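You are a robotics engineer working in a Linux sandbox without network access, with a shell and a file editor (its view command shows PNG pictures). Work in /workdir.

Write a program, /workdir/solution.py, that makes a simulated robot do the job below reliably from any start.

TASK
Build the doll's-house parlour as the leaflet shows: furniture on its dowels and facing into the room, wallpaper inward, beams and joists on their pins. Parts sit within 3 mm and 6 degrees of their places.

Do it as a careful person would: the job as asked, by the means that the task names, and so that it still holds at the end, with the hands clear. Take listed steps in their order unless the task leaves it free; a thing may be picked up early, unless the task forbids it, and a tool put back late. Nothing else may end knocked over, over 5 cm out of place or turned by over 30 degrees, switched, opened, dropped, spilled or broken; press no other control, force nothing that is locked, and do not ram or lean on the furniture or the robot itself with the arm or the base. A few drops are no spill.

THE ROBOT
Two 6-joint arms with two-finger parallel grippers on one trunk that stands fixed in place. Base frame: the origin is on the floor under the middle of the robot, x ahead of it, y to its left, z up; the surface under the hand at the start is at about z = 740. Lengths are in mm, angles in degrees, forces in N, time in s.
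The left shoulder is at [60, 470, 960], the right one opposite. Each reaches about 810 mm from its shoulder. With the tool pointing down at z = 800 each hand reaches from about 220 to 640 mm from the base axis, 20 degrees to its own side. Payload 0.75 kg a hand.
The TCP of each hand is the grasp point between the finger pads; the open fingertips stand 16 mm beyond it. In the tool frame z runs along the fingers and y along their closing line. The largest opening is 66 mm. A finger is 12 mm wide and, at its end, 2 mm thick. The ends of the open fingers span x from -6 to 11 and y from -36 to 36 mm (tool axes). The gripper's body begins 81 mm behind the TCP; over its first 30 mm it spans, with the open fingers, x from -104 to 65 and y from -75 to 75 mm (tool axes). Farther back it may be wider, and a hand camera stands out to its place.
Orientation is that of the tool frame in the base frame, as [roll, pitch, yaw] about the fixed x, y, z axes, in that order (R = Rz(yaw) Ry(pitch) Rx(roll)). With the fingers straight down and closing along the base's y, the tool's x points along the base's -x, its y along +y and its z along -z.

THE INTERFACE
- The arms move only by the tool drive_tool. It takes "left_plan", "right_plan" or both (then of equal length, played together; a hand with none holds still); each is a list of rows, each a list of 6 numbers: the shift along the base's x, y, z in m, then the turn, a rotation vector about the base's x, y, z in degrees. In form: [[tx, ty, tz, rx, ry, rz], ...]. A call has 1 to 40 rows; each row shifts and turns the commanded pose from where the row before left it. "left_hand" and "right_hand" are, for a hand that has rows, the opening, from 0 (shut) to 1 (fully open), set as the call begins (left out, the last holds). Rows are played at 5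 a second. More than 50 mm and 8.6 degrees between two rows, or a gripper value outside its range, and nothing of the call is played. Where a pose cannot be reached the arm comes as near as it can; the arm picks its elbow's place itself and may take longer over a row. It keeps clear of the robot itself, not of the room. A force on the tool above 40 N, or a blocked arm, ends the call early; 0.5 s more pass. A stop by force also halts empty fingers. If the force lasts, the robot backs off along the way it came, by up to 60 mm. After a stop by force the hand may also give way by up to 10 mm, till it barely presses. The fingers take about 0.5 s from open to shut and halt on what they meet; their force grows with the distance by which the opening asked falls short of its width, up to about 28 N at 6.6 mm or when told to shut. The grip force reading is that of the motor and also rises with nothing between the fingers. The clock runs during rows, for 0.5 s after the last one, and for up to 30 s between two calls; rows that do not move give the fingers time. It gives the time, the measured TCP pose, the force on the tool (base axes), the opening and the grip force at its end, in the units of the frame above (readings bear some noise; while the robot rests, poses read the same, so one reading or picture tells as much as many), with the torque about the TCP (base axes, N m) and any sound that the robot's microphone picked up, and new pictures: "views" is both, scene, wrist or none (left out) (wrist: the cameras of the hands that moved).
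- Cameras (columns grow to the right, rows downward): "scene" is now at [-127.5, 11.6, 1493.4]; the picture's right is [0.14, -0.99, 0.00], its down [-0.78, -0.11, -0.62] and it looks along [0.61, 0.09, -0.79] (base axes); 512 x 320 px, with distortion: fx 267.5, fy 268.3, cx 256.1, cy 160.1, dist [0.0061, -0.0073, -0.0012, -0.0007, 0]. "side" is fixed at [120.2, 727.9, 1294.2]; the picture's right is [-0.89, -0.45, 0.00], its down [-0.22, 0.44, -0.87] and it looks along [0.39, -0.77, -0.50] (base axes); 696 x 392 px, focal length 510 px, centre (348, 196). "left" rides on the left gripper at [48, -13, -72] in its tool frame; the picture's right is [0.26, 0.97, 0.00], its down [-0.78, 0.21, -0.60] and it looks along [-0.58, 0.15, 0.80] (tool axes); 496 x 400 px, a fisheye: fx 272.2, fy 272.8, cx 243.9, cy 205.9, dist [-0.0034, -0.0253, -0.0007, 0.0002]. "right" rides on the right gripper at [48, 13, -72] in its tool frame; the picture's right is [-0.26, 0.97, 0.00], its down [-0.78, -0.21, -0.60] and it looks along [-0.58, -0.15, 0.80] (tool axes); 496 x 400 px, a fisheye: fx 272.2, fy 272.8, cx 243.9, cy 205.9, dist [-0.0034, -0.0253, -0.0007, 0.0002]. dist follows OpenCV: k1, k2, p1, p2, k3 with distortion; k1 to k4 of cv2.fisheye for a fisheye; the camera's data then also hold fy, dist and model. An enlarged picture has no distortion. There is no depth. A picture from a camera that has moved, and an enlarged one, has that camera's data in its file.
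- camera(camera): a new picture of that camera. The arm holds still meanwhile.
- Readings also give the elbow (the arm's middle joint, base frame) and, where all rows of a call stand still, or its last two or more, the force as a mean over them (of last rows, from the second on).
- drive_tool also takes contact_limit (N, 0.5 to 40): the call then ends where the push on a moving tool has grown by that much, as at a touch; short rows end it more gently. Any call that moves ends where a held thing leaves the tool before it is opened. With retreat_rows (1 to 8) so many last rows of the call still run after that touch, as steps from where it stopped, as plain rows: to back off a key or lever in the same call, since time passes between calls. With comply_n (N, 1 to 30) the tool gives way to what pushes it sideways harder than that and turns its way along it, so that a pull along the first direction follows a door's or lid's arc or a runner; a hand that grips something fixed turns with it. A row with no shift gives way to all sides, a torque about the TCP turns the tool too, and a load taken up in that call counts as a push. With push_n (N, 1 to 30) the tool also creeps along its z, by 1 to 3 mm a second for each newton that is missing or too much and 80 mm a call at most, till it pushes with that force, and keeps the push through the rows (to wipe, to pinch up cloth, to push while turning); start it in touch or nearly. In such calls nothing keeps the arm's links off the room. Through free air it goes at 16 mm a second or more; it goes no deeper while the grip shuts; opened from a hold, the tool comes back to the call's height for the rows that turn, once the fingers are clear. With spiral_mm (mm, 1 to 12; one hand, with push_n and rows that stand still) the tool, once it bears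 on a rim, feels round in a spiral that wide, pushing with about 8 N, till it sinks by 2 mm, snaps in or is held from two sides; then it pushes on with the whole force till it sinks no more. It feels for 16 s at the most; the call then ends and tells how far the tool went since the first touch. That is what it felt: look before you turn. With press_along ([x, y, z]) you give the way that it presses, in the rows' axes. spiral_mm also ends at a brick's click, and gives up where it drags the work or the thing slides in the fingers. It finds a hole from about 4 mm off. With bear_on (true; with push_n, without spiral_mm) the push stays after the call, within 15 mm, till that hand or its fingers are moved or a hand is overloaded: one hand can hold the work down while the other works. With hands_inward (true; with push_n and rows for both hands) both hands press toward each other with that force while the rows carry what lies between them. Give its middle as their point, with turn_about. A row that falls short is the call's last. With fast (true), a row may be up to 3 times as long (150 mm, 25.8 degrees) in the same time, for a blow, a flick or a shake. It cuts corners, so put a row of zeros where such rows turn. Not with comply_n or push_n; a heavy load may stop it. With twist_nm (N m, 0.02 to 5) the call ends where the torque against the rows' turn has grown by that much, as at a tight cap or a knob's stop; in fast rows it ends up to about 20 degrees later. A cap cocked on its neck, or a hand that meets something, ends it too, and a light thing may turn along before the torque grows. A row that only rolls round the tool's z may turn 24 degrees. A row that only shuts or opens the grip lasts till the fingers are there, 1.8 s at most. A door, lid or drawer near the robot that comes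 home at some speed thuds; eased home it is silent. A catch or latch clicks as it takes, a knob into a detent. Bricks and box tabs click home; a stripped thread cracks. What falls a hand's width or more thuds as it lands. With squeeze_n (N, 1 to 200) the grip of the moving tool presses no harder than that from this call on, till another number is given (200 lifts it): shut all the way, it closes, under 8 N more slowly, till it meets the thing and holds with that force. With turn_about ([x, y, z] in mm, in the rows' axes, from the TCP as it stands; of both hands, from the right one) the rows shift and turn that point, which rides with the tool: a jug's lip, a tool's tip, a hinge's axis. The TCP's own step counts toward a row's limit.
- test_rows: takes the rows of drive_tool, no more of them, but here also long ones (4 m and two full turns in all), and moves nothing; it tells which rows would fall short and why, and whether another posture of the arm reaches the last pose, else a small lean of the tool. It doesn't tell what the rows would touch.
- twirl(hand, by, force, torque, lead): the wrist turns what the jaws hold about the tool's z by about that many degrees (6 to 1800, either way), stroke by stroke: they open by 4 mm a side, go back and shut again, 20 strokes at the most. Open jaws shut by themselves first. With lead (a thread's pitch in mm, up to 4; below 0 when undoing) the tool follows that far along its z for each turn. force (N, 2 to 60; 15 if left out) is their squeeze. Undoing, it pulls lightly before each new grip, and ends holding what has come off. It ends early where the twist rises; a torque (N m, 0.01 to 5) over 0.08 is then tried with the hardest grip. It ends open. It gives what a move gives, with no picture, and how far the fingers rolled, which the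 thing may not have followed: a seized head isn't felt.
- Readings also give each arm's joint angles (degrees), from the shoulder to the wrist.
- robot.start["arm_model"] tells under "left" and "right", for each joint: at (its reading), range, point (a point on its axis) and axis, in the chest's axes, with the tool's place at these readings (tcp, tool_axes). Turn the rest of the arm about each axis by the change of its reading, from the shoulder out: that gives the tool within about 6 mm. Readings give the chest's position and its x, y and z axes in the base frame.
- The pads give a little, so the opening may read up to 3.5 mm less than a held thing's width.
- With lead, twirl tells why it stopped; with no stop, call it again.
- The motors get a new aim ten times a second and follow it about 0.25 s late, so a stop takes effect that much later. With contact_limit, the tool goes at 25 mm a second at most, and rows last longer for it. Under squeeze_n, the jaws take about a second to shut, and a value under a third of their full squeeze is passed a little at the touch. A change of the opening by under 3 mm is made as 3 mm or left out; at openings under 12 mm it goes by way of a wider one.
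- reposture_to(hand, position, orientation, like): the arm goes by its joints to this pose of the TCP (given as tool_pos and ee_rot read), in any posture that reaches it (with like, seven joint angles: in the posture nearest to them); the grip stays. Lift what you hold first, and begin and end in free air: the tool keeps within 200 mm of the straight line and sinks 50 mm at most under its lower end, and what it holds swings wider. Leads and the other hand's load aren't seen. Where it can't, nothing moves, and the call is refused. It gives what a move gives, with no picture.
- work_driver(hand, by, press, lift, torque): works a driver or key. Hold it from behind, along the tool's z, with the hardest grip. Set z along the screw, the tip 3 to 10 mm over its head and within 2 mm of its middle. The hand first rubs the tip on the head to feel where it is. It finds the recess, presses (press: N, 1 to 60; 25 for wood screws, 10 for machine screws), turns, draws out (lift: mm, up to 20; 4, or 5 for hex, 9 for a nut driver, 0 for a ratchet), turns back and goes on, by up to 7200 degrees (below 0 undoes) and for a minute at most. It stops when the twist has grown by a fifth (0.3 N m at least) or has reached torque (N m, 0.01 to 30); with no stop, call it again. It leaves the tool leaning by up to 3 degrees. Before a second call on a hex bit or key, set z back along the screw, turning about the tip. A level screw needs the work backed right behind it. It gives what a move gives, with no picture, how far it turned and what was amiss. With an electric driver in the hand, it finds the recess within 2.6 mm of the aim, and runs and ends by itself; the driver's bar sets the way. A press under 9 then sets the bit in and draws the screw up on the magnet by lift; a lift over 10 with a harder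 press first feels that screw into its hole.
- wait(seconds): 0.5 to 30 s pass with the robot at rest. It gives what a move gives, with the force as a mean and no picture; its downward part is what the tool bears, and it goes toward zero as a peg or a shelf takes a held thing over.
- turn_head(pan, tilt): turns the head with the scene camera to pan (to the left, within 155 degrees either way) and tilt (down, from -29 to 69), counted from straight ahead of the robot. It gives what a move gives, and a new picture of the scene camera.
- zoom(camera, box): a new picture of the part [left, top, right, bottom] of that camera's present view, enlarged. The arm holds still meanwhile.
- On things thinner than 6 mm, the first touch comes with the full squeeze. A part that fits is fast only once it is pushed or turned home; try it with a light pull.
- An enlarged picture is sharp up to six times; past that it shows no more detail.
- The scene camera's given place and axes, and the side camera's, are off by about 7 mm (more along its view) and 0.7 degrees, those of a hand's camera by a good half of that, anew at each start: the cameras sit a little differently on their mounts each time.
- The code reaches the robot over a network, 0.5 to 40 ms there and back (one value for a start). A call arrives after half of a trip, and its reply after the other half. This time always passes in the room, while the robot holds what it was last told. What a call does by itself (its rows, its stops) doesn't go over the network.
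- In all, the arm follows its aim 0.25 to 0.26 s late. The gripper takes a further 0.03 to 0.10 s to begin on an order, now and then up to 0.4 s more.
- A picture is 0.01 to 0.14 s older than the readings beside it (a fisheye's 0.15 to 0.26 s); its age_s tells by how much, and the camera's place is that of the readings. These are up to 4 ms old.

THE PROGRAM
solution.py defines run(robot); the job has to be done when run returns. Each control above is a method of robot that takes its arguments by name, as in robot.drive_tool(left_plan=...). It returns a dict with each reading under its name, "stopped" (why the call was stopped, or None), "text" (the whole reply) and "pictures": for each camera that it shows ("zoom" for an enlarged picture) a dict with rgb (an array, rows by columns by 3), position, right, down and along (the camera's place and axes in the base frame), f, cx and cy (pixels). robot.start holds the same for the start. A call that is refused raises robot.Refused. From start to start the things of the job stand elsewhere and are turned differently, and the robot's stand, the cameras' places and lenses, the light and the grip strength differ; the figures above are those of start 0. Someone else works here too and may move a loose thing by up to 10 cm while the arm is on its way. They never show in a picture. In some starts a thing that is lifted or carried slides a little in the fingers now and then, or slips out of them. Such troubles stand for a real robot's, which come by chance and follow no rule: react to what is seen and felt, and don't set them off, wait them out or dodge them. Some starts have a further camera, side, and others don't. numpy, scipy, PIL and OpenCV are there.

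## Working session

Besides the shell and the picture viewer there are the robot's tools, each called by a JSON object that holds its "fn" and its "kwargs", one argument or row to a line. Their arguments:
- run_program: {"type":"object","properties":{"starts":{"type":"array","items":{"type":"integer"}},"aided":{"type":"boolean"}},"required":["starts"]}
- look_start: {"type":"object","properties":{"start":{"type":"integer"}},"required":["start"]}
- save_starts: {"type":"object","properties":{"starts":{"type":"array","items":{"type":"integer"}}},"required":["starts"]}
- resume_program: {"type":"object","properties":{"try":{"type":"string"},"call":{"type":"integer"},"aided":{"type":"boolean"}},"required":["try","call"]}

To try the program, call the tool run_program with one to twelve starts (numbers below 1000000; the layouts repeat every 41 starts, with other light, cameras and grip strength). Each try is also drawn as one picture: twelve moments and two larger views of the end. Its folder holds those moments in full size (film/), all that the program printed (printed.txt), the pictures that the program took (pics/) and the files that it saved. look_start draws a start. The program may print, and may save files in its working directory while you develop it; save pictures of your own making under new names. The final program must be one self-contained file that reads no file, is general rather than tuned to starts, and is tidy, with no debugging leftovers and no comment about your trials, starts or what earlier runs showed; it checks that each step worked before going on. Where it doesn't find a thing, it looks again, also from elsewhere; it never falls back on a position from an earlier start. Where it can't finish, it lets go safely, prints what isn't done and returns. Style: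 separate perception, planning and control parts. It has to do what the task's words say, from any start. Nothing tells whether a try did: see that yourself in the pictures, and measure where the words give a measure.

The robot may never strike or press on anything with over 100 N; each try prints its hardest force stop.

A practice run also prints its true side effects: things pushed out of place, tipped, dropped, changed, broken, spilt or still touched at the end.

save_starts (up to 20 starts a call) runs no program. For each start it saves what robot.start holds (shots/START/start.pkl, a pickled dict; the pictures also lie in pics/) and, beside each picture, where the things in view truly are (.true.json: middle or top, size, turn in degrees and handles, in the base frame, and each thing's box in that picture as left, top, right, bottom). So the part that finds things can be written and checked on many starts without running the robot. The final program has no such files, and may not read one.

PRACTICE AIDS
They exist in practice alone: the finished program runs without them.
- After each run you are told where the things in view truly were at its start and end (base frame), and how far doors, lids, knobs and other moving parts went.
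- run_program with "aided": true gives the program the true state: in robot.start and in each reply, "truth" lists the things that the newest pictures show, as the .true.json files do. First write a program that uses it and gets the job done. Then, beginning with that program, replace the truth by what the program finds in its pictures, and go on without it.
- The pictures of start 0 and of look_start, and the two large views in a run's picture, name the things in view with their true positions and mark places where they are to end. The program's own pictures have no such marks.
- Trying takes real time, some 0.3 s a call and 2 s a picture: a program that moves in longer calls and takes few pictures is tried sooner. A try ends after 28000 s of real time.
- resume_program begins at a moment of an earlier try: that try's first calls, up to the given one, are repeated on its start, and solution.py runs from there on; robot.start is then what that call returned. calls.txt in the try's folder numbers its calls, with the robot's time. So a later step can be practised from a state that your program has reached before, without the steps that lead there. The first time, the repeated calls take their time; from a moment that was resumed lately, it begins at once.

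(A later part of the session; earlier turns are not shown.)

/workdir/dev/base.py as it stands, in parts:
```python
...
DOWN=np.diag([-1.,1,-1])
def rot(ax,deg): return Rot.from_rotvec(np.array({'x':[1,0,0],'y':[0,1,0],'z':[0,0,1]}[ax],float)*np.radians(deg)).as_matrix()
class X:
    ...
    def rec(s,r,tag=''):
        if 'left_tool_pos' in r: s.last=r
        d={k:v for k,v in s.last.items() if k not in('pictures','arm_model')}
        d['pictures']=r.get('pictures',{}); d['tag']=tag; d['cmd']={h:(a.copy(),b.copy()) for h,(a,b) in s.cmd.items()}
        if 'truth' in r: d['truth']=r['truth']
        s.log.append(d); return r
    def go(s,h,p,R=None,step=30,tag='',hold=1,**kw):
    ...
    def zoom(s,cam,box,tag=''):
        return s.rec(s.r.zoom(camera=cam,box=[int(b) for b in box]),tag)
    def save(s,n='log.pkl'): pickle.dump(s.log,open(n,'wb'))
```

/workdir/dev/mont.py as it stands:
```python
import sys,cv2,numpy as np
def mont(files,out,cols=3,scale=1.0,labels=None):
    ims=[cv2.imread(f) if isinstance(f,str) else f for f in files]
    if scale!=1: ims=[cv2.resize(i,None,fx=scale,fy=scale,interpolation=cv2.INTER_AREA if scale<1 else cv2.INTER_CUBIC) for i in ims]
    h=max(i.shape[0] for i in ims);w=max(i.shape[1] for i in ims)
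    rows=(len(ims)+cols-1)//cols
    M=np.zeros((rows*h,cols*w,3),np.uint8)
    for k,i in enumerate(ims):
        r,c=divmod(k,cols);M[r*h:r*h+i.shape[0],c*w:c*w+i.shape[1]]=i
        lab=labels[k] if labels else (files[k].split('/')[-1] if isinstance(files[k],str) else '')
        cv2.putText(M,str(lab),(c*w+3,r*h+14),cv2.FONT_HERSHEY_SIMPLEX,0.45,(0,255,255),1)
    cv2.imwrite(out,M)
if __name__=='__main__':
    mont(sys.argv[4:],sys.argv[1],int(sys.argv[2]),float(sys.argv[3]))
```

{"fn": "run_program", "kwargs": {
  "starts": [0],
  "aided": true
}}

```text
start 0: the program ran to its end; ended at 47 s after 48 calls; force stops 0; side effects: none; picture: runs/005_start0/film.png
truly, at the start (base frame, mm): model fireplace middle [436.0, -81.0, 776.0], turned 46.0 degrees; model dresser middle [442.0, -399.0, 779.0], turned 26.0 degrees; model longcase clock middle [468.0, -332.0, 792.0], turned -90.0 degrees; round model table middle [380.0, -183.0, 766.0], turned -89.0 degrees; model armchair middle [444.0, -211.0, 772.0], turned -165.0 degrees; slotted corner post middle [415.0, 370.0, 819.0], turned -90.0 degrees; slotted corner post middle [415.0, 318.0, 819.0], turned -90.0 degrees; slotted corner post middle [415.0, 266.0, 819.0], turned -90.0 degrees; slotted corner post middle [415.0, 214.0, 819.0], turned -90.0 degrees; long wall panel middle [656.0, 292.0, 804.0], turned -90.0 degrees; window wall panel middle [587.0, 292.0, 804.0], turned -90.0 degrees; door wall panel middle [513.0, 292.0, 804.0], turned -90.0 degrees; long ceiling beam middle [662.0, -255.0, 767.0], turned -90.0 degrees; pale ceiling joist middle [566.0, -256.0, 762.0], turned -90.0 degrees; long ceiling beam middle [614.0, -255.0, 767.0], turned -90.0 degrees; pale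 ceiling joist middle [523.0, -255.0, 762.0], turned -90.0 degrees
truly, at the end (base frame, mm): model fireplace middle [436.0, -81.0, 776.0], turned 46.0 degrees; model dresser middle [442.0, -399.0, 779.0], turned 26.0 degrees; model longcase clock middle [468.0, -332.0, 792.0], turned -90.0 degrees; round model table middle [380.0, -183.0, 766.0], turned -89.0 degrees; model armchair middle [444.0, -211.0, 772.0], turned -165.0 degrees; slotted corner post middle [415.0, 370.0, 819.0], turned -90.0 degrees; slotted corner post middle [415.0, 318.0, 819.0], turned -90.0 degrees; slotted corner post middle [415.0, 266.0, 819.0], turned -90.0 degrees; slotted corner post middle [415.0, 214.0, 819.0], turned -90.0 degrees; long wall panel middle [656.0, 292.0, 804.0], turned -90.0 degrees; window wall panel middle [587.0, 292.0, 804.0], turned -90.0 degrees; door wall panel middle [513.0, 292.0, 804.0], turned -90.0 degrees; long ceiling beam middle [662.0, -255.0, 767.0], turned -90.0 degrees; pale ceiling joist middle [566.0, -256.0, 762.0], turned -90.0 degrees; long ceiling beam middle [614.0, -255.0, 767.0], turned -90.0 degrees; pale ceiling joist middle [523.0, -255.0, 762.0], turned -90.0 degrees
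[7.3, -6.4, -0.5] 
s left cmd [540.  22. 840.] err [-72.5  49.8  25. ] rerr [ 1.1  1.3 -0.1] F [5.9, -5.7, -1.2] 
s left cmd [540.  23. 840.] err [-73.4  49.6  24.4] rerr [ 1.1  1.3 -0.1] F [6.4, -6.4, -0.1] 
s left cmd [540.  24. 840.] err [-73.4  48.6  24.6] rerr [ 1.1  1.3 -0.1] F [4.1, -5.3, 0.2] 
s left cmd [540.  25. 840.] err [-74.3  48.7  24.6] rerr [ 1.1  1.3 -0.1] F [5.4, -5.9, 0.1] 
s left cmd [540.  26. 840.] err [-75.1  48.4  25.5] rerr [ 1.1  1.3 -0.1] F [6.1, -6.7, -0.1] 
s left cmd [540.  25. 840.] err [-75.   49.5  25.6] rerr [ 1.1  1.3 -0.1] F [3.3, -2.3, -0.3] 
s left cmd [540.  24. 840.] err [-75.4  51.2  25.8] rerr [ 1.3  1.5 -0.1] F [-1.6, 1.6, -2.2] 
s left cmd [540.  23. 840.] err [-74.5  51.4  28.7] rerr [ 1.1  1.3 -0.1] F [-2.7, 2.1, -0.8] 
s left cmd [540.  22. 840.] err [-73.7  51.8  30.5] rerr [ 0.9  1.1 -0.1] F [-2.6, 2.2, -1.2] 
s left cmd [540.  21. 840.] err [-73.2  52.4  31.7] rerr [ 0.9  1.  -0.1] F [-2.3, 3.7, -1.2] 
s left cmd [540.  20. 840.] err [-72.6  52.5  34.6] rerr [ 0.7  0.9 -0.1] F [-4.1, 5.1, 0.0] 
s left cmd [540.  20. 841.] err [-72.8  52.7  33.8] rerr [ 0.7  0.9 -0.1] F [-3.9, 3.7, -1.1] 
s left cmd [540.  20. 842.] err [-72.7  52.6  32.9] rerr [ 0.7  0.9 -0.1] F [-3.4, 3.9, -0.1] 
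s left cmd [540.  20. 843.] err [-72.4  52.   34.3] rerr [ 0.6  0.8 -0.1] F [-4.3, 5.8, -0.3] 
s left cmd [540.  20. 844.] err [-72.4  52.1  34. ] rerr [ 0.7  0.8 -0.1] F [-4.3, 4.4, -1.2] 
s left cmd [540.  20. 845.] err [-72.   52.1  34.5] rerr [ 0.7  0.8 -0.2] F [-4.4, 4.6, -1.3] 
s left cmd [540.  20. 846.] err [-72.3  51.8  34.4] rerr [ 0.6  0.8 -0.2] F [-4.2, 4.5, -1.3] 
s left cmd [540.  20. 845.] err [-71.9  51.4  35.4] rerr [ 0.5  0.7 -0.2] F [-2.1, 2.3, 0.2] 
s left cmd [540.  20. 844.] err [-71.2  51.1  36.4] rerr [ 0.4  0.6 -0.2] F [2.6, -1.9, 0.9] 
s left cmd [540.  20. 843.] err [-71.   50.8  37.2] rerr [ 0.3  0.5 -0.2] F [0.9, -1.9, 0.3] 
s left cmd [540.  20. 842.] err [-70.9  50.6  38.1] rerr [ 0.3  0.4 -0.2] F [-0.1, -2.0, 1.5] 
s left cmd [540.  20. 841.] err [-70.9  50.7  38.9] rerr [ 0.3  0.5 -0.2] F [1.6, -0.6, 0.3] 
s left cmd [540.  20. 840.] err [-70.6  50.3  39.8] rerr [ 0.2  0.4 -0.2] F [0.5, -0.9, 1.3] 
t 56.59532332420349
o left cmd [540.  20. 840.] err [-70.9  50.   39.6] rerr [ 0.1  0.4 -0.2] F [-2.4, 2.5, -0.3] 
o left cmd [540.  20. 840.] err [-71.3  50.6  34.8] rerr [ 0.3  0.5 -0.2] F [2.6, -1.7, 0.2] 
o left cmd [540.  20. 840.] err [-71.4  51.1  34.7] rerr [ 0.4  0.5 -0.2] F [-0.2, 0.7, -0.2]
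```

```bash
cd /workdir; head -32 runs/005_start0/printed.txt | cut -c1-700; ls runs/005_start0; python3 dev/mont.py v/m.png 3 1.0 $(ls runs/005_start0/pics/00[1-9]*.png | head -5) $(ls runs/005_start0/pics/*.png | tail -1)
```

```text
/workdir/runs/005_start0 2
 right cmd [ 330. -400. 1040.] err [0.1 3.5 3.6] rerr [ 0.3  0.4 -0.2] F [2.0, 1.3, 1.2] 
f0 left cmd [520.  20. 950.] err [-73.3  45.8  35.6] rerr [ 0.5  0.5 -0.1] F [-1.9, 3.0, -0.3] 
[{'name': 'model fireplace', 'centre': [436.0, -81.0, 776.0], 'size': [56.0, 18.0, 52.0], 'yaw': 46.0, 'tilt': 0, 'foot_top_z': [750.0, 802.0]}, {'name': 'model dresser', 'centre': [442.0, -399.0, 779.0], 'size': [46.0, 18.0, 79.0], 'yaw': 26.0, 'tilt': 0, 'foot_top_z': [740.0, 819.0]}]
1.71 times; it has an f, cx and cy of its own {'position': array([ 399.4,   52.3, 1058. ]), 'right': array([-0.2545,  0.967 ,  0.0111]), 'down': array([0.783 , 0.1993, 0.5893]), 'along': array([ 0.5676,  0.1586, -0.8079]), 'f': 464.3, 'cx': 247.6, 'cy': 348.1, 'age_s': 0.158, 'rgb': (496, 496, 3)}
0.43 times; it has an f, cx and cy of its own {'position': array([ 399.4,   52.3, 1058. ]), 'right': array([-0.2546,  0.967 ,  0.011 ]), 'down': array([0.7829, 0.1994, 0.5893]), 'along': array([ 0.5676,  0.1585, -0.8079]), 'f': 115.7, 'cx': 247.8, 'cy': 247.8, 'age_s': 0.178, 'rgb': (496, 496, 3)}
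1.72 times; it has an f, cx and cy of its own {'position': array([ 399.4,   52.3, 1058. ]), 'right': array([-0.2546,  0.967 ,  0.011 ]), 'down': array([0.7829, 0.1994, 0.5893]), 'along': array([ 0.5676,  0.1585, -0.8079]), 'f': 467.0, 'cx': 739.3, 'cy': 658.1, 'age_s': 0.154, 'rgb': (496, 496, 3)}
t 5.906922101974487
f1 left cmd [540.  20. 840.] err [-72.6  47.5  37.7] rerr [ 0.2  0.3 -0.1] F [0.7, -1.9, 1.0] 
still left cmd [540.  20. 840.] err [-72.6  47.6  37.5] rerr [ 0.2  0.3 -0.1] F [2.4, -2.2, 1.3] 
still left cmd [540.  20. 840.] err [-72.7  47.7  37.3] rerr [ 0.2  0.4 -0.1] F [1.4, -1.8, 0.1] 
still left cmd [540.  20. 840.] err [-72.7  48.   37.1] rerr [ 0.3  0.4 -0.1] F [-2.1, 1.1, -0.4] 
s left cmd [541.  20. 840.] err [-74.1  48.4  36.1] rerr [ 0.5  0.6 -0.2] F [-4.6, 3.5, -0.9] 
s left cmd [542.  20. 840.] err [-74.7  48.8  35.4] rerr [ 0.5  0.7 -0.2] F [-4.2, 3.3, 0.0] 
s left cmd [543.  20. 840.] err [-75.3  48.6  36. ] rerr [ 0.5  0.7 -0.2] F [-6.1, 4.7, 0.0] 
s left cmd [544.  20. 840.] err [-74.8  48.5  36.6] rerr [ 0.5  0.6 -0.2] F [-6.0, 4.3, -1.0] 
s left cmd [545.  20. 840.] err [-74.4  48.3  37.2] rerr [ 0.5  0.6 -0.2] F [-2.6, 2.6, 1.5] 
s left cmd [546.  20. 840.] err [-75.   48.   36.7] rerr [ 0.5  0.7 -0.2] F [-5.9, 5.3, -1.1] 
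s left cmd [545.  20. 840.] err [-73.8  48.1  36.9] rerr [ 0.5  0.6 -0.2] F [-0.7, 0.5, 0.4] 
s left cmd [544.  20. 840.] err [-72.9  48.3  34.5] rerr [ 0.5  0.6 -0.2] F [2.8, -3.0, -0.2] 
s left cmd [543.  20. 840.] err [-72.9  49.2  30.4] rerr [ 0.7  0.9 -0.1] F [4.4, -3.6, -0.6] 
s left cmd [542.  20. 840.] err [-72.9  50.3  26.7] rerr [ 1.   1.1 -0.1] F [6.3, -5.2, -0.1] 
s left cmd [541.  20. 840.] err [-72.6  51.   24.9] rerr [ 1.2  1.3 -0.1] F [5.1, -5.8, -0.7] 
s left cmd [540.  20. 840.] err [-71.9  51.3  24.6] rerr [ 1.2  1.3 -0.1] F [5.5, -6.3, -0.6] 
s left cmd [540.  21. 840.] err [-72.5  50.7  25.1] rerr [ 1.1  1.3 -0.1] F [7.3, -6.4, -0.5] 
s left cmd [540.  22. 840.] err [-72.5  49.8  25. ] rerr [ 1.1  1.3 -0.1] F [5.9, -5.7, -1.2] 
s left cmd [540.  23. 840.] err [-73.4  49.6  24.4] rerr [ 1.1  1.3 -0.1] F [6.4, -6.4, -0.1] 
s left cmd [540.  24. 840.] err [-73.4  48.6  24.6] rerr [ 1.1  1.3 -0.1] F [4.1, -5.3, 0.2] 
s left cmd [540.  25. 840.] err [-74.3  48.7  24.6] rerr [ 1.1  1.3 -0.1] F [5.4, -5.9, 0.1] 
s left cmd [540.  26. 840.] err [-75.1  48.4  25.5] rerr [ 1.1  1.3 -0.1] F [6.1, -6.7, -0.1] 
s left cmd [540.  25. 840.] err [-75.   49.5  25.6] rerr [ 1.1  1.3 -0.1] F [3.3, -2.3, -0.3] 
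s left cmd [540.  24. 840.] err [-75.4  51.2  25.8] rerr [ 1.3  1.5 -0.1] F [-1.6, 1.6, -2.2] 
calls.txt
film
film.png
log.pkl
pics
printed.txt
solution.py
```

View /workdir/v/m.png

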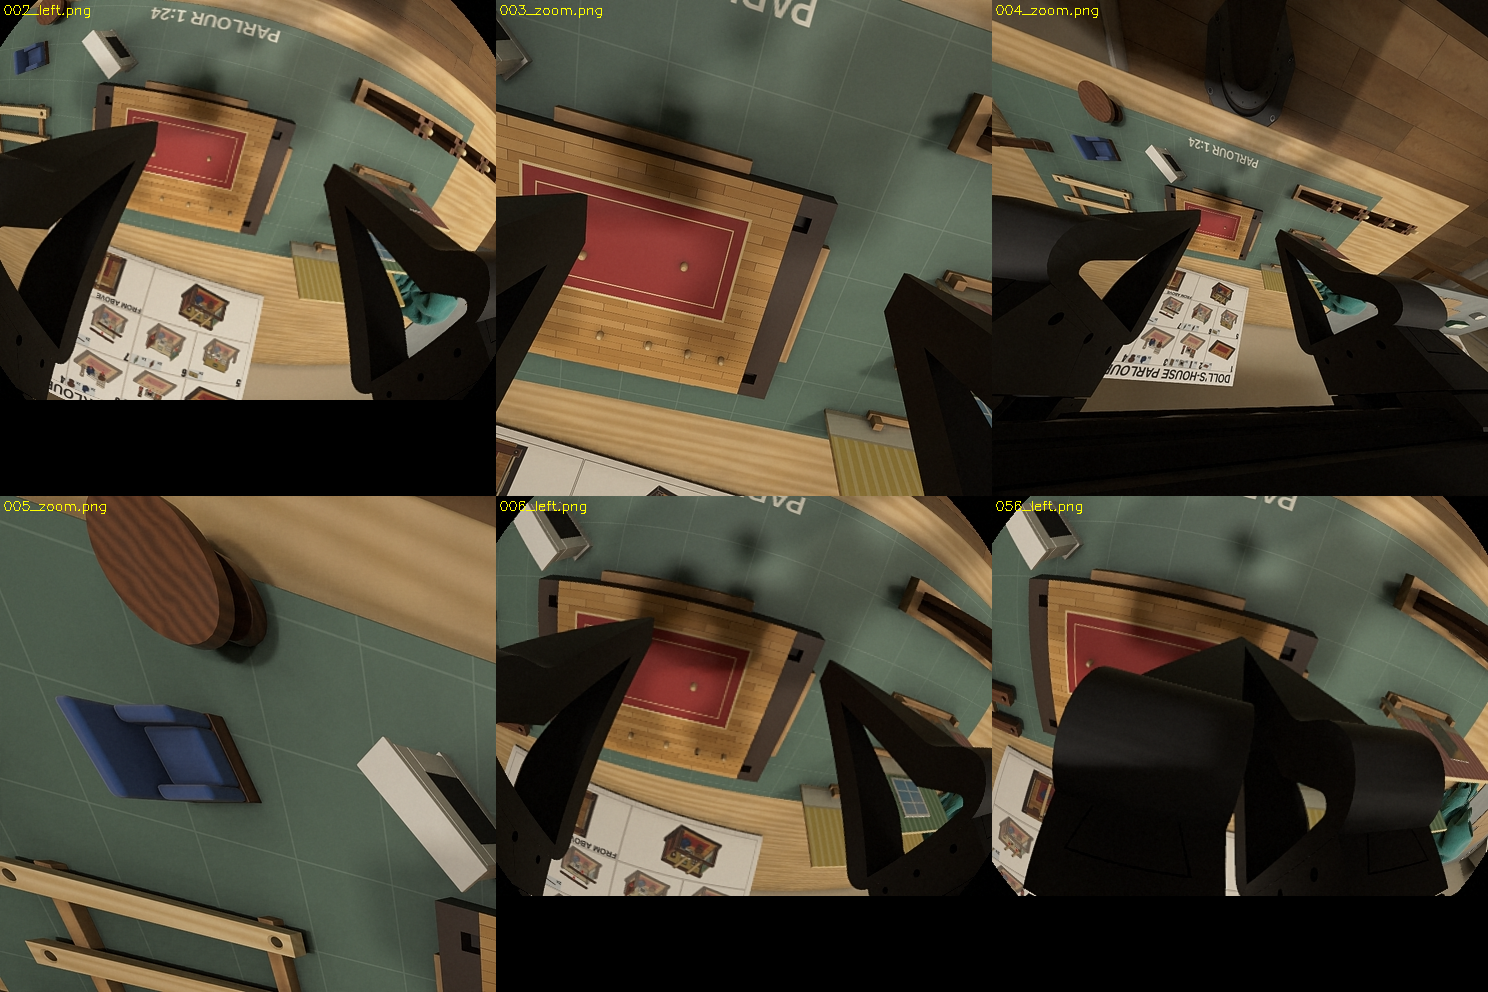

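```bash
cd /workdir; cat > dev/a1.py <<'E'
import pickle,numpy as np
np.set_printoptions(precision=3,suppress=True,linewidth=160)
L=pickle.load(open('runs/005_start0/log.pkl','rb'))
for d in L[1:2]+L[5:7]+L[19:21]+L[-1:]:
    print(d['tag'],d['left_joint angles'],d['left_tool_pos'],d['left_elbow'])
print(L[1]['text'])
from scipy.spatial.transform import Rotation as Rot
S=pickle.load(open('shots/0/start.pkl','rb'))
for h in('left','right'):
    m=S['arm_model'][h]
    P=np.array(m['point']);A=np.array(m['axis']);q=np.array(m['at']);tcp=np.array(m['tcp']);T=np.array(m['tool_axes']).T
    # unwind to zero
    for j in range(6,-1,-1):
        if j==2: continue
        R=Rot.from_rotvec(A[j]/np.linalg.norm(A[j])*np.radians(-q[j])).as_matrix()
        tcp=P[j]+R@(tcp-P[j]);T=R@T
        for k in range(j+1,7):
            P[k]=P[j]+R@(P[k]-P[j]);A[k]=R@A[k]
    print(h);print(np.c_[P,A]);print(tcp);print(T)
E
python3 dev/a1.py
```

```text
f0 [46.2, 54.8, 0.0, 15.6, 0.1, 110.4, 46.1] [446.7, 65.8, 985.6] [252.9, 267.9, 1083.9]
f1 [44.6, 52.6, 0.0, 40.8, 0.1, 87.0, 44.5] [467.4, 67.5, 877.7] [255.0, 277.0, 1095.0]
still [44.6, 52.6, 0.0, 40.8, 0.1, 87.0, 44.5] [467.4, 67.6, 877.5] [255.0, 277.0, 1095.0]
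s [44.3, 54.1, 0.0, 40.4, 0.1, 87.3, 44.1] [468.4, 71.0, 864.9] [259.0, 276.0, 1088.2]
s [44.3, 54.0, 0.0, 40.7, 0.1, 87.1, 44.1] [468.1, 71.3, 864.6] [259.0, 276.0, 1088.2]
o [44.3, 52.4, 0.0, 41.6, 0.1, 86.6, 44.1] [468.6, 71.1, 874.7] [256.1, 279.1, 1096.1]
time: 4.3
left_tool_pos: [446.7, 65.8, 985.6]
left_ee_rot: [179.5, -0.5, 179.9]
left_contact_force: [-1.9, 3.0, -0.3]
left_ft_torque: [-0.01, -0.02, 0.04]
left_opening: 65.9
left_gripper_force: 0.1
left_joint angles: [46.2, 54.8, 0.0, 15.6, 0.1, 110.4, 46.1]
left_elbow: [252.9, 267.9, 1083.9]
left hand out of reach, approached as far as the arm can: row 7 (row 7: the arm is stretched; short by 12.0 mm and 0.0 degrees)
right_tool_pos: [329.9, -396.6, 1043.5]
right_ee_rot: [179.7, -0.4, 179.8]
right_contact_force: [3.1, 1.2, 0.0]
right_ft_torque: [0.01, -0.1, -0.06]
right_opening: 65.9
right_gripper_force: 0.1
right_joint angles: [15.0, -14.7, 0.0, 108.9, 0.4, 86.1, 15.1]
right_elbow: [42.0, -475.0, 1265.1]
left joints allow a turn about the tool's z of: [220.0, -130.0]
chest position: [0.1, -0.1, 960.0]
chest axes: [[1.0, 0.0, 0.0], [0.0, 1.0, 0.0], [0.0, 0.0, 1.0]]
head pan, tilt: [8.3, 51.8]
left
[[ 60.    470.    -48.      0.      0.     -1.   ]
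 [ 60.    470.     -0.     -0.      1.      0.   ]
 [ 60.    470.     -0.      0.      0.      0.   ]
 [119.498 470.009 300.01   -0.      1.     -0.   ]
 [119.52  470.007 500.036  -0.     -0.     -1.   ]
 [119.535 469.974 600.087   0.      1.     -0.   ]
 [119.57  469.976 704.814  -0.     -0.     -1.   ]]
[119.458 470.058 799.838]
[[ 1.     0.001 -0.001]
 [-0.001  1.     0.   ]
 [ 0.001 -0.     1.   ]]
right
[[  60.    -470.     -48.1      0.       0.       1.   ]
 [  60.    -470.       0.      -0.       1.       0.   ]
 [  60.    -470.       0.       0.       0.       0.   ]
 [ 119.517 -469.964  299.985   -0.       1.       0.   ]
 [ 119.479 -469.984  499.992    0.      -0.       1.   ]
 [ 119.459 -469.962  600.035   -0.       1.       0.   ]
 [ 119.499 -470.034  704.856   -0.      -0.       1.   ]]
[ 119.402 -469.959  799.773]
[[ 1.    -0.001 -0.001]
 [ 0.001  1.    -0.   ]
 [ 0.001 -0.     1.   ]]
```

```bash
cd /workdir; cat >> dev/base.py <<'E'
SH={'left':np.array([60.,470,960]),'right':np.array([60.,-470,960])}
SG={'left':-1,'right':1}
def fk(h,q):
    s=SG[h]
    R=rot('z',s*q[0])@rot('y',q[1]); e=SH[h]+R@[59.5,0,300]
    R=R@rot('y',q[2]); w=e+R@[0,0,300]
    R=R@rot('z',s*q[3])@rot('y',q[4])@rot('z',s*q[5])
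    return w+R@[0,0,199.8],R
def ik(h,p,R,near=None):
    s=SG[h]; w=np.array(p)-199.8*R[:,2]-SH[h]
    a=np.degrees(np.arctan2(w[1],w[0])); d=np.linalg.norm(w); L=np.hypot(59.5,300); off=np.degrees(np.arctan2(59.5,300))
    c=(d*d-L*L-300**2)/(2*L*300)
    if c>1: return None
    b=np.arccos(c)
    q2=np.degrees(np.arctan2(np.hypot(w[0],w[1]),w[2])-np.arctan2(300*np.sin(b),L+300*c))-off
    q3=np.degrees(b)+off
    M=(rot('z',a)@rot('y',q2+q3)).T@R
    q5=np.degrees(np.arccos(np.clip(M[2,2],-1,1))); q4=np.degrees(np.arctan2(M[1,2],M[0,2])); q6=np.degrees(np.arctan2(M[2,1],-M[2,0]))
    return np.array([s*a,q2,q3,s*q4,q5,s*q6])
def tool(az,tilt,roll=0):
    return rot('z',az)@rot('y',-tilt)@DOWN@rot('z',roll)
CAMP={'left':np.array([48.,-13,-72]),'right':np.array([48.,13,-72])}
CAMA={'left':np.array([-.58,.15,.8]),'right':np.array([-.58,-.15,.8])}
def aim(h,target,dist,R):
    return np.array(target,float)-R@(CAMP[h]+dist*CAMA[h])
E
cat > dev/e2.py <<'E'
def run(robot):
    x=X(robot)
    x.go('right',[330,-450,1040],DOWN); x.go('left',[330,450,1040],DOWN)
    x.rec(robot.turn_head(pan=0,tilt=47),'head')
    for b in ([213,128,298,181],[140,130,225,183],[290,125,375,178],[140,160,225,213],[290,160,375,213],[213,160,298,213],[120,100,390,220]):
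        x.zoom('scene',b,'scene')
    for b in ([230,195,346,260],[280,195,396,260],[100,200,280,360],[240,230,350,390],[300,130,416,195],[370,120,460,230],[90,300,250,391]):
        x.zoom('side',b,'side')
    def shot(h,target,dist,R,tag,zs=True):
        p=aim(h,target,dist,R); q=ik(h,p,R)
        if q is None or q[2]<20: print('skip',tag); return
        print(tag,np.round(q))
        x.go(h,p,R,views='wrist',tag=tag,hold=2)
        if zs: x.zoom(h,[164,70,324,230],tag+'z')
    shot('left',[560,20,764],300,tool(-40,0),'fl0')
    shot('left',[560,20,764],220,tool(-40,10),'fl1')
    shot('left',[560,60,764],200,tool(0,10),'fl2')
    shot('left',[560,40,764],220,tool(-90,10),'fl3')
    x.go('left',[380,250,1020],tool(0,0))
    shot('left',[415,290,860],220,tool(0,-25),'po0')
    shot('left',[415,290,860],200,tool(-90,0),'po1')
    shot('left',[560,292,820],270,tool(-90,-15),'wa0')
    shot('left',[587,292,820],240,tool(0,5),'wa1')
    shot('left',[640,292,820],220,tool(0,0),'wa2')
    x.go('left',[330,450,1040],DOWN)
    shot('right',[560,20,764],250,tool(45,10),'fr0')
    shot('right',[590,-255,764],250,tool(0,-10),'be0')
    shot('right',[630,-200,764],180,tool(0,0),'be1')
    shot('right',[590,-255,764],220,tool(80,-10),'be2')
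    shot('right',[545,-255,764],180,tool(0,-10),'be3')
    x.go('right',[400,-300,1000],DOWN)
    x.save()
E
cat dev/base.py dev/e2.py > solution.py; python3 - <<'E'
import sys;sys.path.insert(0,'/workdir/dev')
from base import *
p,R=fk('left',[50.5, 9.5, 76.4, 0.1, 95.3, 50.2]);print(p,Rot.from_matrix(R).as_euler('xyz',degrees=True),ik('left',p,R))
p,R=fk('right',[50.3, 8.0, 83.7, 0.1, 89.4, 50.0]);print(p,Rot.from_matrix(R).as_euler('xyz',degrees=True),ik('right',p,R))
print(tool(0,30))
E
```

```text
[ 316.22819272  158.62446177 1067.75870289] [179.14185512  -0.84473263 179.6981319 ] [50.5  9.5 76.4  0.1 95.3 50.2]
[ 313.13422612 -164.5524601  1040.13687277] [-179.22155586   -0.78361864 -179.70733054] [50.3  8.  83.7  0.1 89.4 50. ]
[[-0.8660254  0.         0.5      ]
 [ 0.         1.         0.       ]
 [-0.5        0.        -0.8660254]]
```

{"fn": "run_program", "kwargs": {
  "starts": [0]
}}

```text
start 0: the program ran to its end; ended at 52 s after 48 calls; force stops 0; side effects: none; picture: runs/006_start0/film.png
truly, at the start (base frame, mm): model fireplace middle [436.0, -81.0, 776.0], turned 46.0 degrees; model dresser middle [442.0, -399.0, 779.0], turned 26.0 degrees; model longcase clock middle [468.0, -332.0, 792.0], turned -90.0 degrees; round model table middle [380.0, -183.0, 766.0], turned -89.0 degrees; model armchair middle [444.0, -211.0, 772.0], turned -165.0 degrees; slotted corner post middle [415.0, 370.0, 819.0], turned -90.0 degrees; slotted corner post middle [415.0, 318.0, 819.0], turned -90.0 degrees; slotted corner post middle [415.0, 266.0, 819.0], turned -90.0 degrees; slotted corner post middle [415.0, 214.0, 819.0], turned -90.0 degrees; long wall panel middle [656.0, 292.0, 804.0], turned -90.0 degrees; window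 wall panel middle [587.0, 292.0, 804.0], turned -90.0 degrees; door wall panel middle [513.0, 292.0, 804.0], turned -90.0 degrees; long ceiling beam middle [662.0, -255.0, 767.0], turned -90.0 degrees; pale ceiling joist middle [566.0, -256.0, 762.0], turned -90.0 degrees; long ceiling beam middle [614.0, -255.0, 767.0], turned -90.0 degrees; pale ceiling joist middle [523.0, -255.0, 762.0], turned -90.0 degrees
truly, at the end (base frame, mm): model fireplace middle [436.0, -81.0, 776.0], turned 46.0 degrees; model dresser middle [442.0, -399.0, 779.0], turned 26.0 degrees; model longcase clock middle [468.0, -332.0, 792.0], turned -90.0 degrees; round model table middle [380.0, -183.0, 766.0], turned -89.0 degrees; model armchair middle [444.0, -211.0, 772.0], turned -165.0 degrees; slotted corner post middle [415.0, 370.0, 819.0], turned -90.0 degrees; slotted corner post middle [415.0, 318.0, 819.0], turned -90.0 degrees; slotted corner post middle [415.0, 266.0, 819.0], turned -90.0 degrees; slotted corner post middle [415.0, 214.0, 819.0], turned -90.0 degrees; long wall panel middle [656.0, 292.0, 804.0], turned -90.0 degrees; window wall panel middle [587.0, 292.0, 804.0], turned -90.0 degrees; door wall panel middle [513.0, 292.0, 804.0], turned -90.0 degrees; long ceiling beam middle [662.0, -255.0, 767.0], turned -90.0 degrees; pale ceiling joist middle [566.0, -256.0, 762.0], turned -90.0 degrees; long ceiling beam middle [614.0, -255.0, 767.0], turned -90.0 degrees; pale ceiling joist middle [523.0, -255.0, 762.0], turned -90.0 degrees
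 right cmd [ 330. -450. 1040.] err [0.  2.4 3.3] rerr [ 0.6  0.4 -0.1] F [2.1, 0.9, 1.2] 
 left cmd [ 330.  450. 1040.] err [-0.2 -1.7  3.3] rerr [-0.7  0.  -0. ] F [3.0, 0.1, 1.3] 
fl0 [46. 43. 48. -0. 89.  6.]
fl0 left cmd [442.9  76.5 932. ] err [-1.1  2.7 -1.5] rerr [-0.1  1.   0.6] F [-4.7, 4.9, -1.3] 
fl1 [45. 45. 61. -1. 64.  5.]
fl1 left cmd [473.3  66.7 852.6] err [-1.7 -1.7  2.8] rerr [-0.6  0.8 -0.3] F [0.6, -1.1, 0.4] 
fl2 [48. 54. 46. -8. 74. 50.]
fl2 left cmd [477.8  43.  838.9] err [-1.7  6.5 -3.2] rerr [ 0.3  0.5 -0.2] F [-3.4, 3.9, 0.6] 
fl3 [ 32.  51.  49.   9.  75. -60.]
fl3 left cmd [540.  136.5 852.6] err [-4.6  1.9 -3.8] rerr [ 0.4  2.2 -0.1] F [-6.2, 2.9, -0.6] 
 left cmd [ 380.  250. 1020.] err [ 3.8 -0.1 -0.5] rerr [-0.3  0.4 -0.3] F [3.9, -2.3, 0.4] 
po0 [ 26.  21.  79.  11. 103.  26.]
po0 left cmd [386.8 270.  987.9] err [-2.2  0.5  1.8] rerr [-0.1  0.3  0.1] F [-2.3, 0.9, -0.4] 
po1 [ 18.   3. 108.  -0.  69. -72.]
po1 left cmd [398. 358. 948.] err [ 0.1 -1.9  0.1] rerr [-0.3  2.3 -0.2] F [3.7, -0.9, 0.1] 
wa0 [ 19.  30.  63. -14.  93. -71.]
wa0 left cmd [532.5 359.6 987.2] err [-1.   3.6 -1. ] rerr [-0.6  2.3  1. ] F [-3.8, 1.4, -0.9] 
wa1 [26. 22. 85. -2. 69. 27.]
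wa1 left cmd [485.7 269.  931.6] err [ 0.4  2.8 -6. ] rerr [-0.1  1.  -0. ] F [4.5, -1.4, -0.4] 
wa2 [22. 40. 55. -0. 85. 22.]
wa2 left cmd [560.4 272.  924. ] err [-3.5  0.  -1.3] rerr [-0.2  0.5  0.3] F [-4.8, 2.1, -1.1] 
 left cmd [ 330.  450. 1040.] err [ 2.8 -1.9  3.1] rerr [-0.7  0.  -0.1] F [2.3, -0.3, 1.6] 
fr0 [47. 45. 57. -0. 68.  2.]
fr0 right cmd [459.4 -45.9 873.2] err [-2.2 -3.2 -2.6] rerr [ 0.1  1.3 -0.3] F [-4.1, -3.6, 0.8] 
be0 [26. 43. 53.  4. 92. 26.]
be0 right cmd [ 516.7 -230.5  906.9] err [-2.4 -0.7 -3.5] rerr [0.5 0.5 0.4] F [-3.8, -1.4, -0.9] 
be1 [29. 59. 36.  0. 85. 29.]
be1 right cmd [ 573.6 -186.   836. ] err [-2.4 -5.2 -2.5] rerr [ 0.3  0.6 -0. ] F [-5.0, -2.3, -0.1] 
be2 [ 21.  43.  59.  -9.  83. -58.]
be2 right cmd [ 559.8 -310.9  880.2] err [ -4.6   2.9 -12.2] rerr [ 0.   3.1 -0.3] F [4.3, 1.6, -0.7] 
be3 [26. 42. 67.  4. 80. 25.]
be3 right cmd [ 502.  -241.   844.7] err [ -3.8  -3.8 -10.6] rerr [ 0.2  1.4 -0.1] F [5.0, 2.7, -1.5] 
 right cmd [ 400. -300. 1000.] err [ 1.1  1.5 -2.6] rerr [ 0.3  0.7 -0.2] F [4.2, 0.4, -0.1]
```

```bash
cd /workdir; python3 dev/mont.py v/m.png 3 1.0 $(ls runs/006_start0/pics/*.png | tail -28 | head -12); python3 dev/mont.py v/m2.png 4 0.8 $(ls runs/006_start0/pics/*.png | tail -16)
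```

```text
(no output)
```

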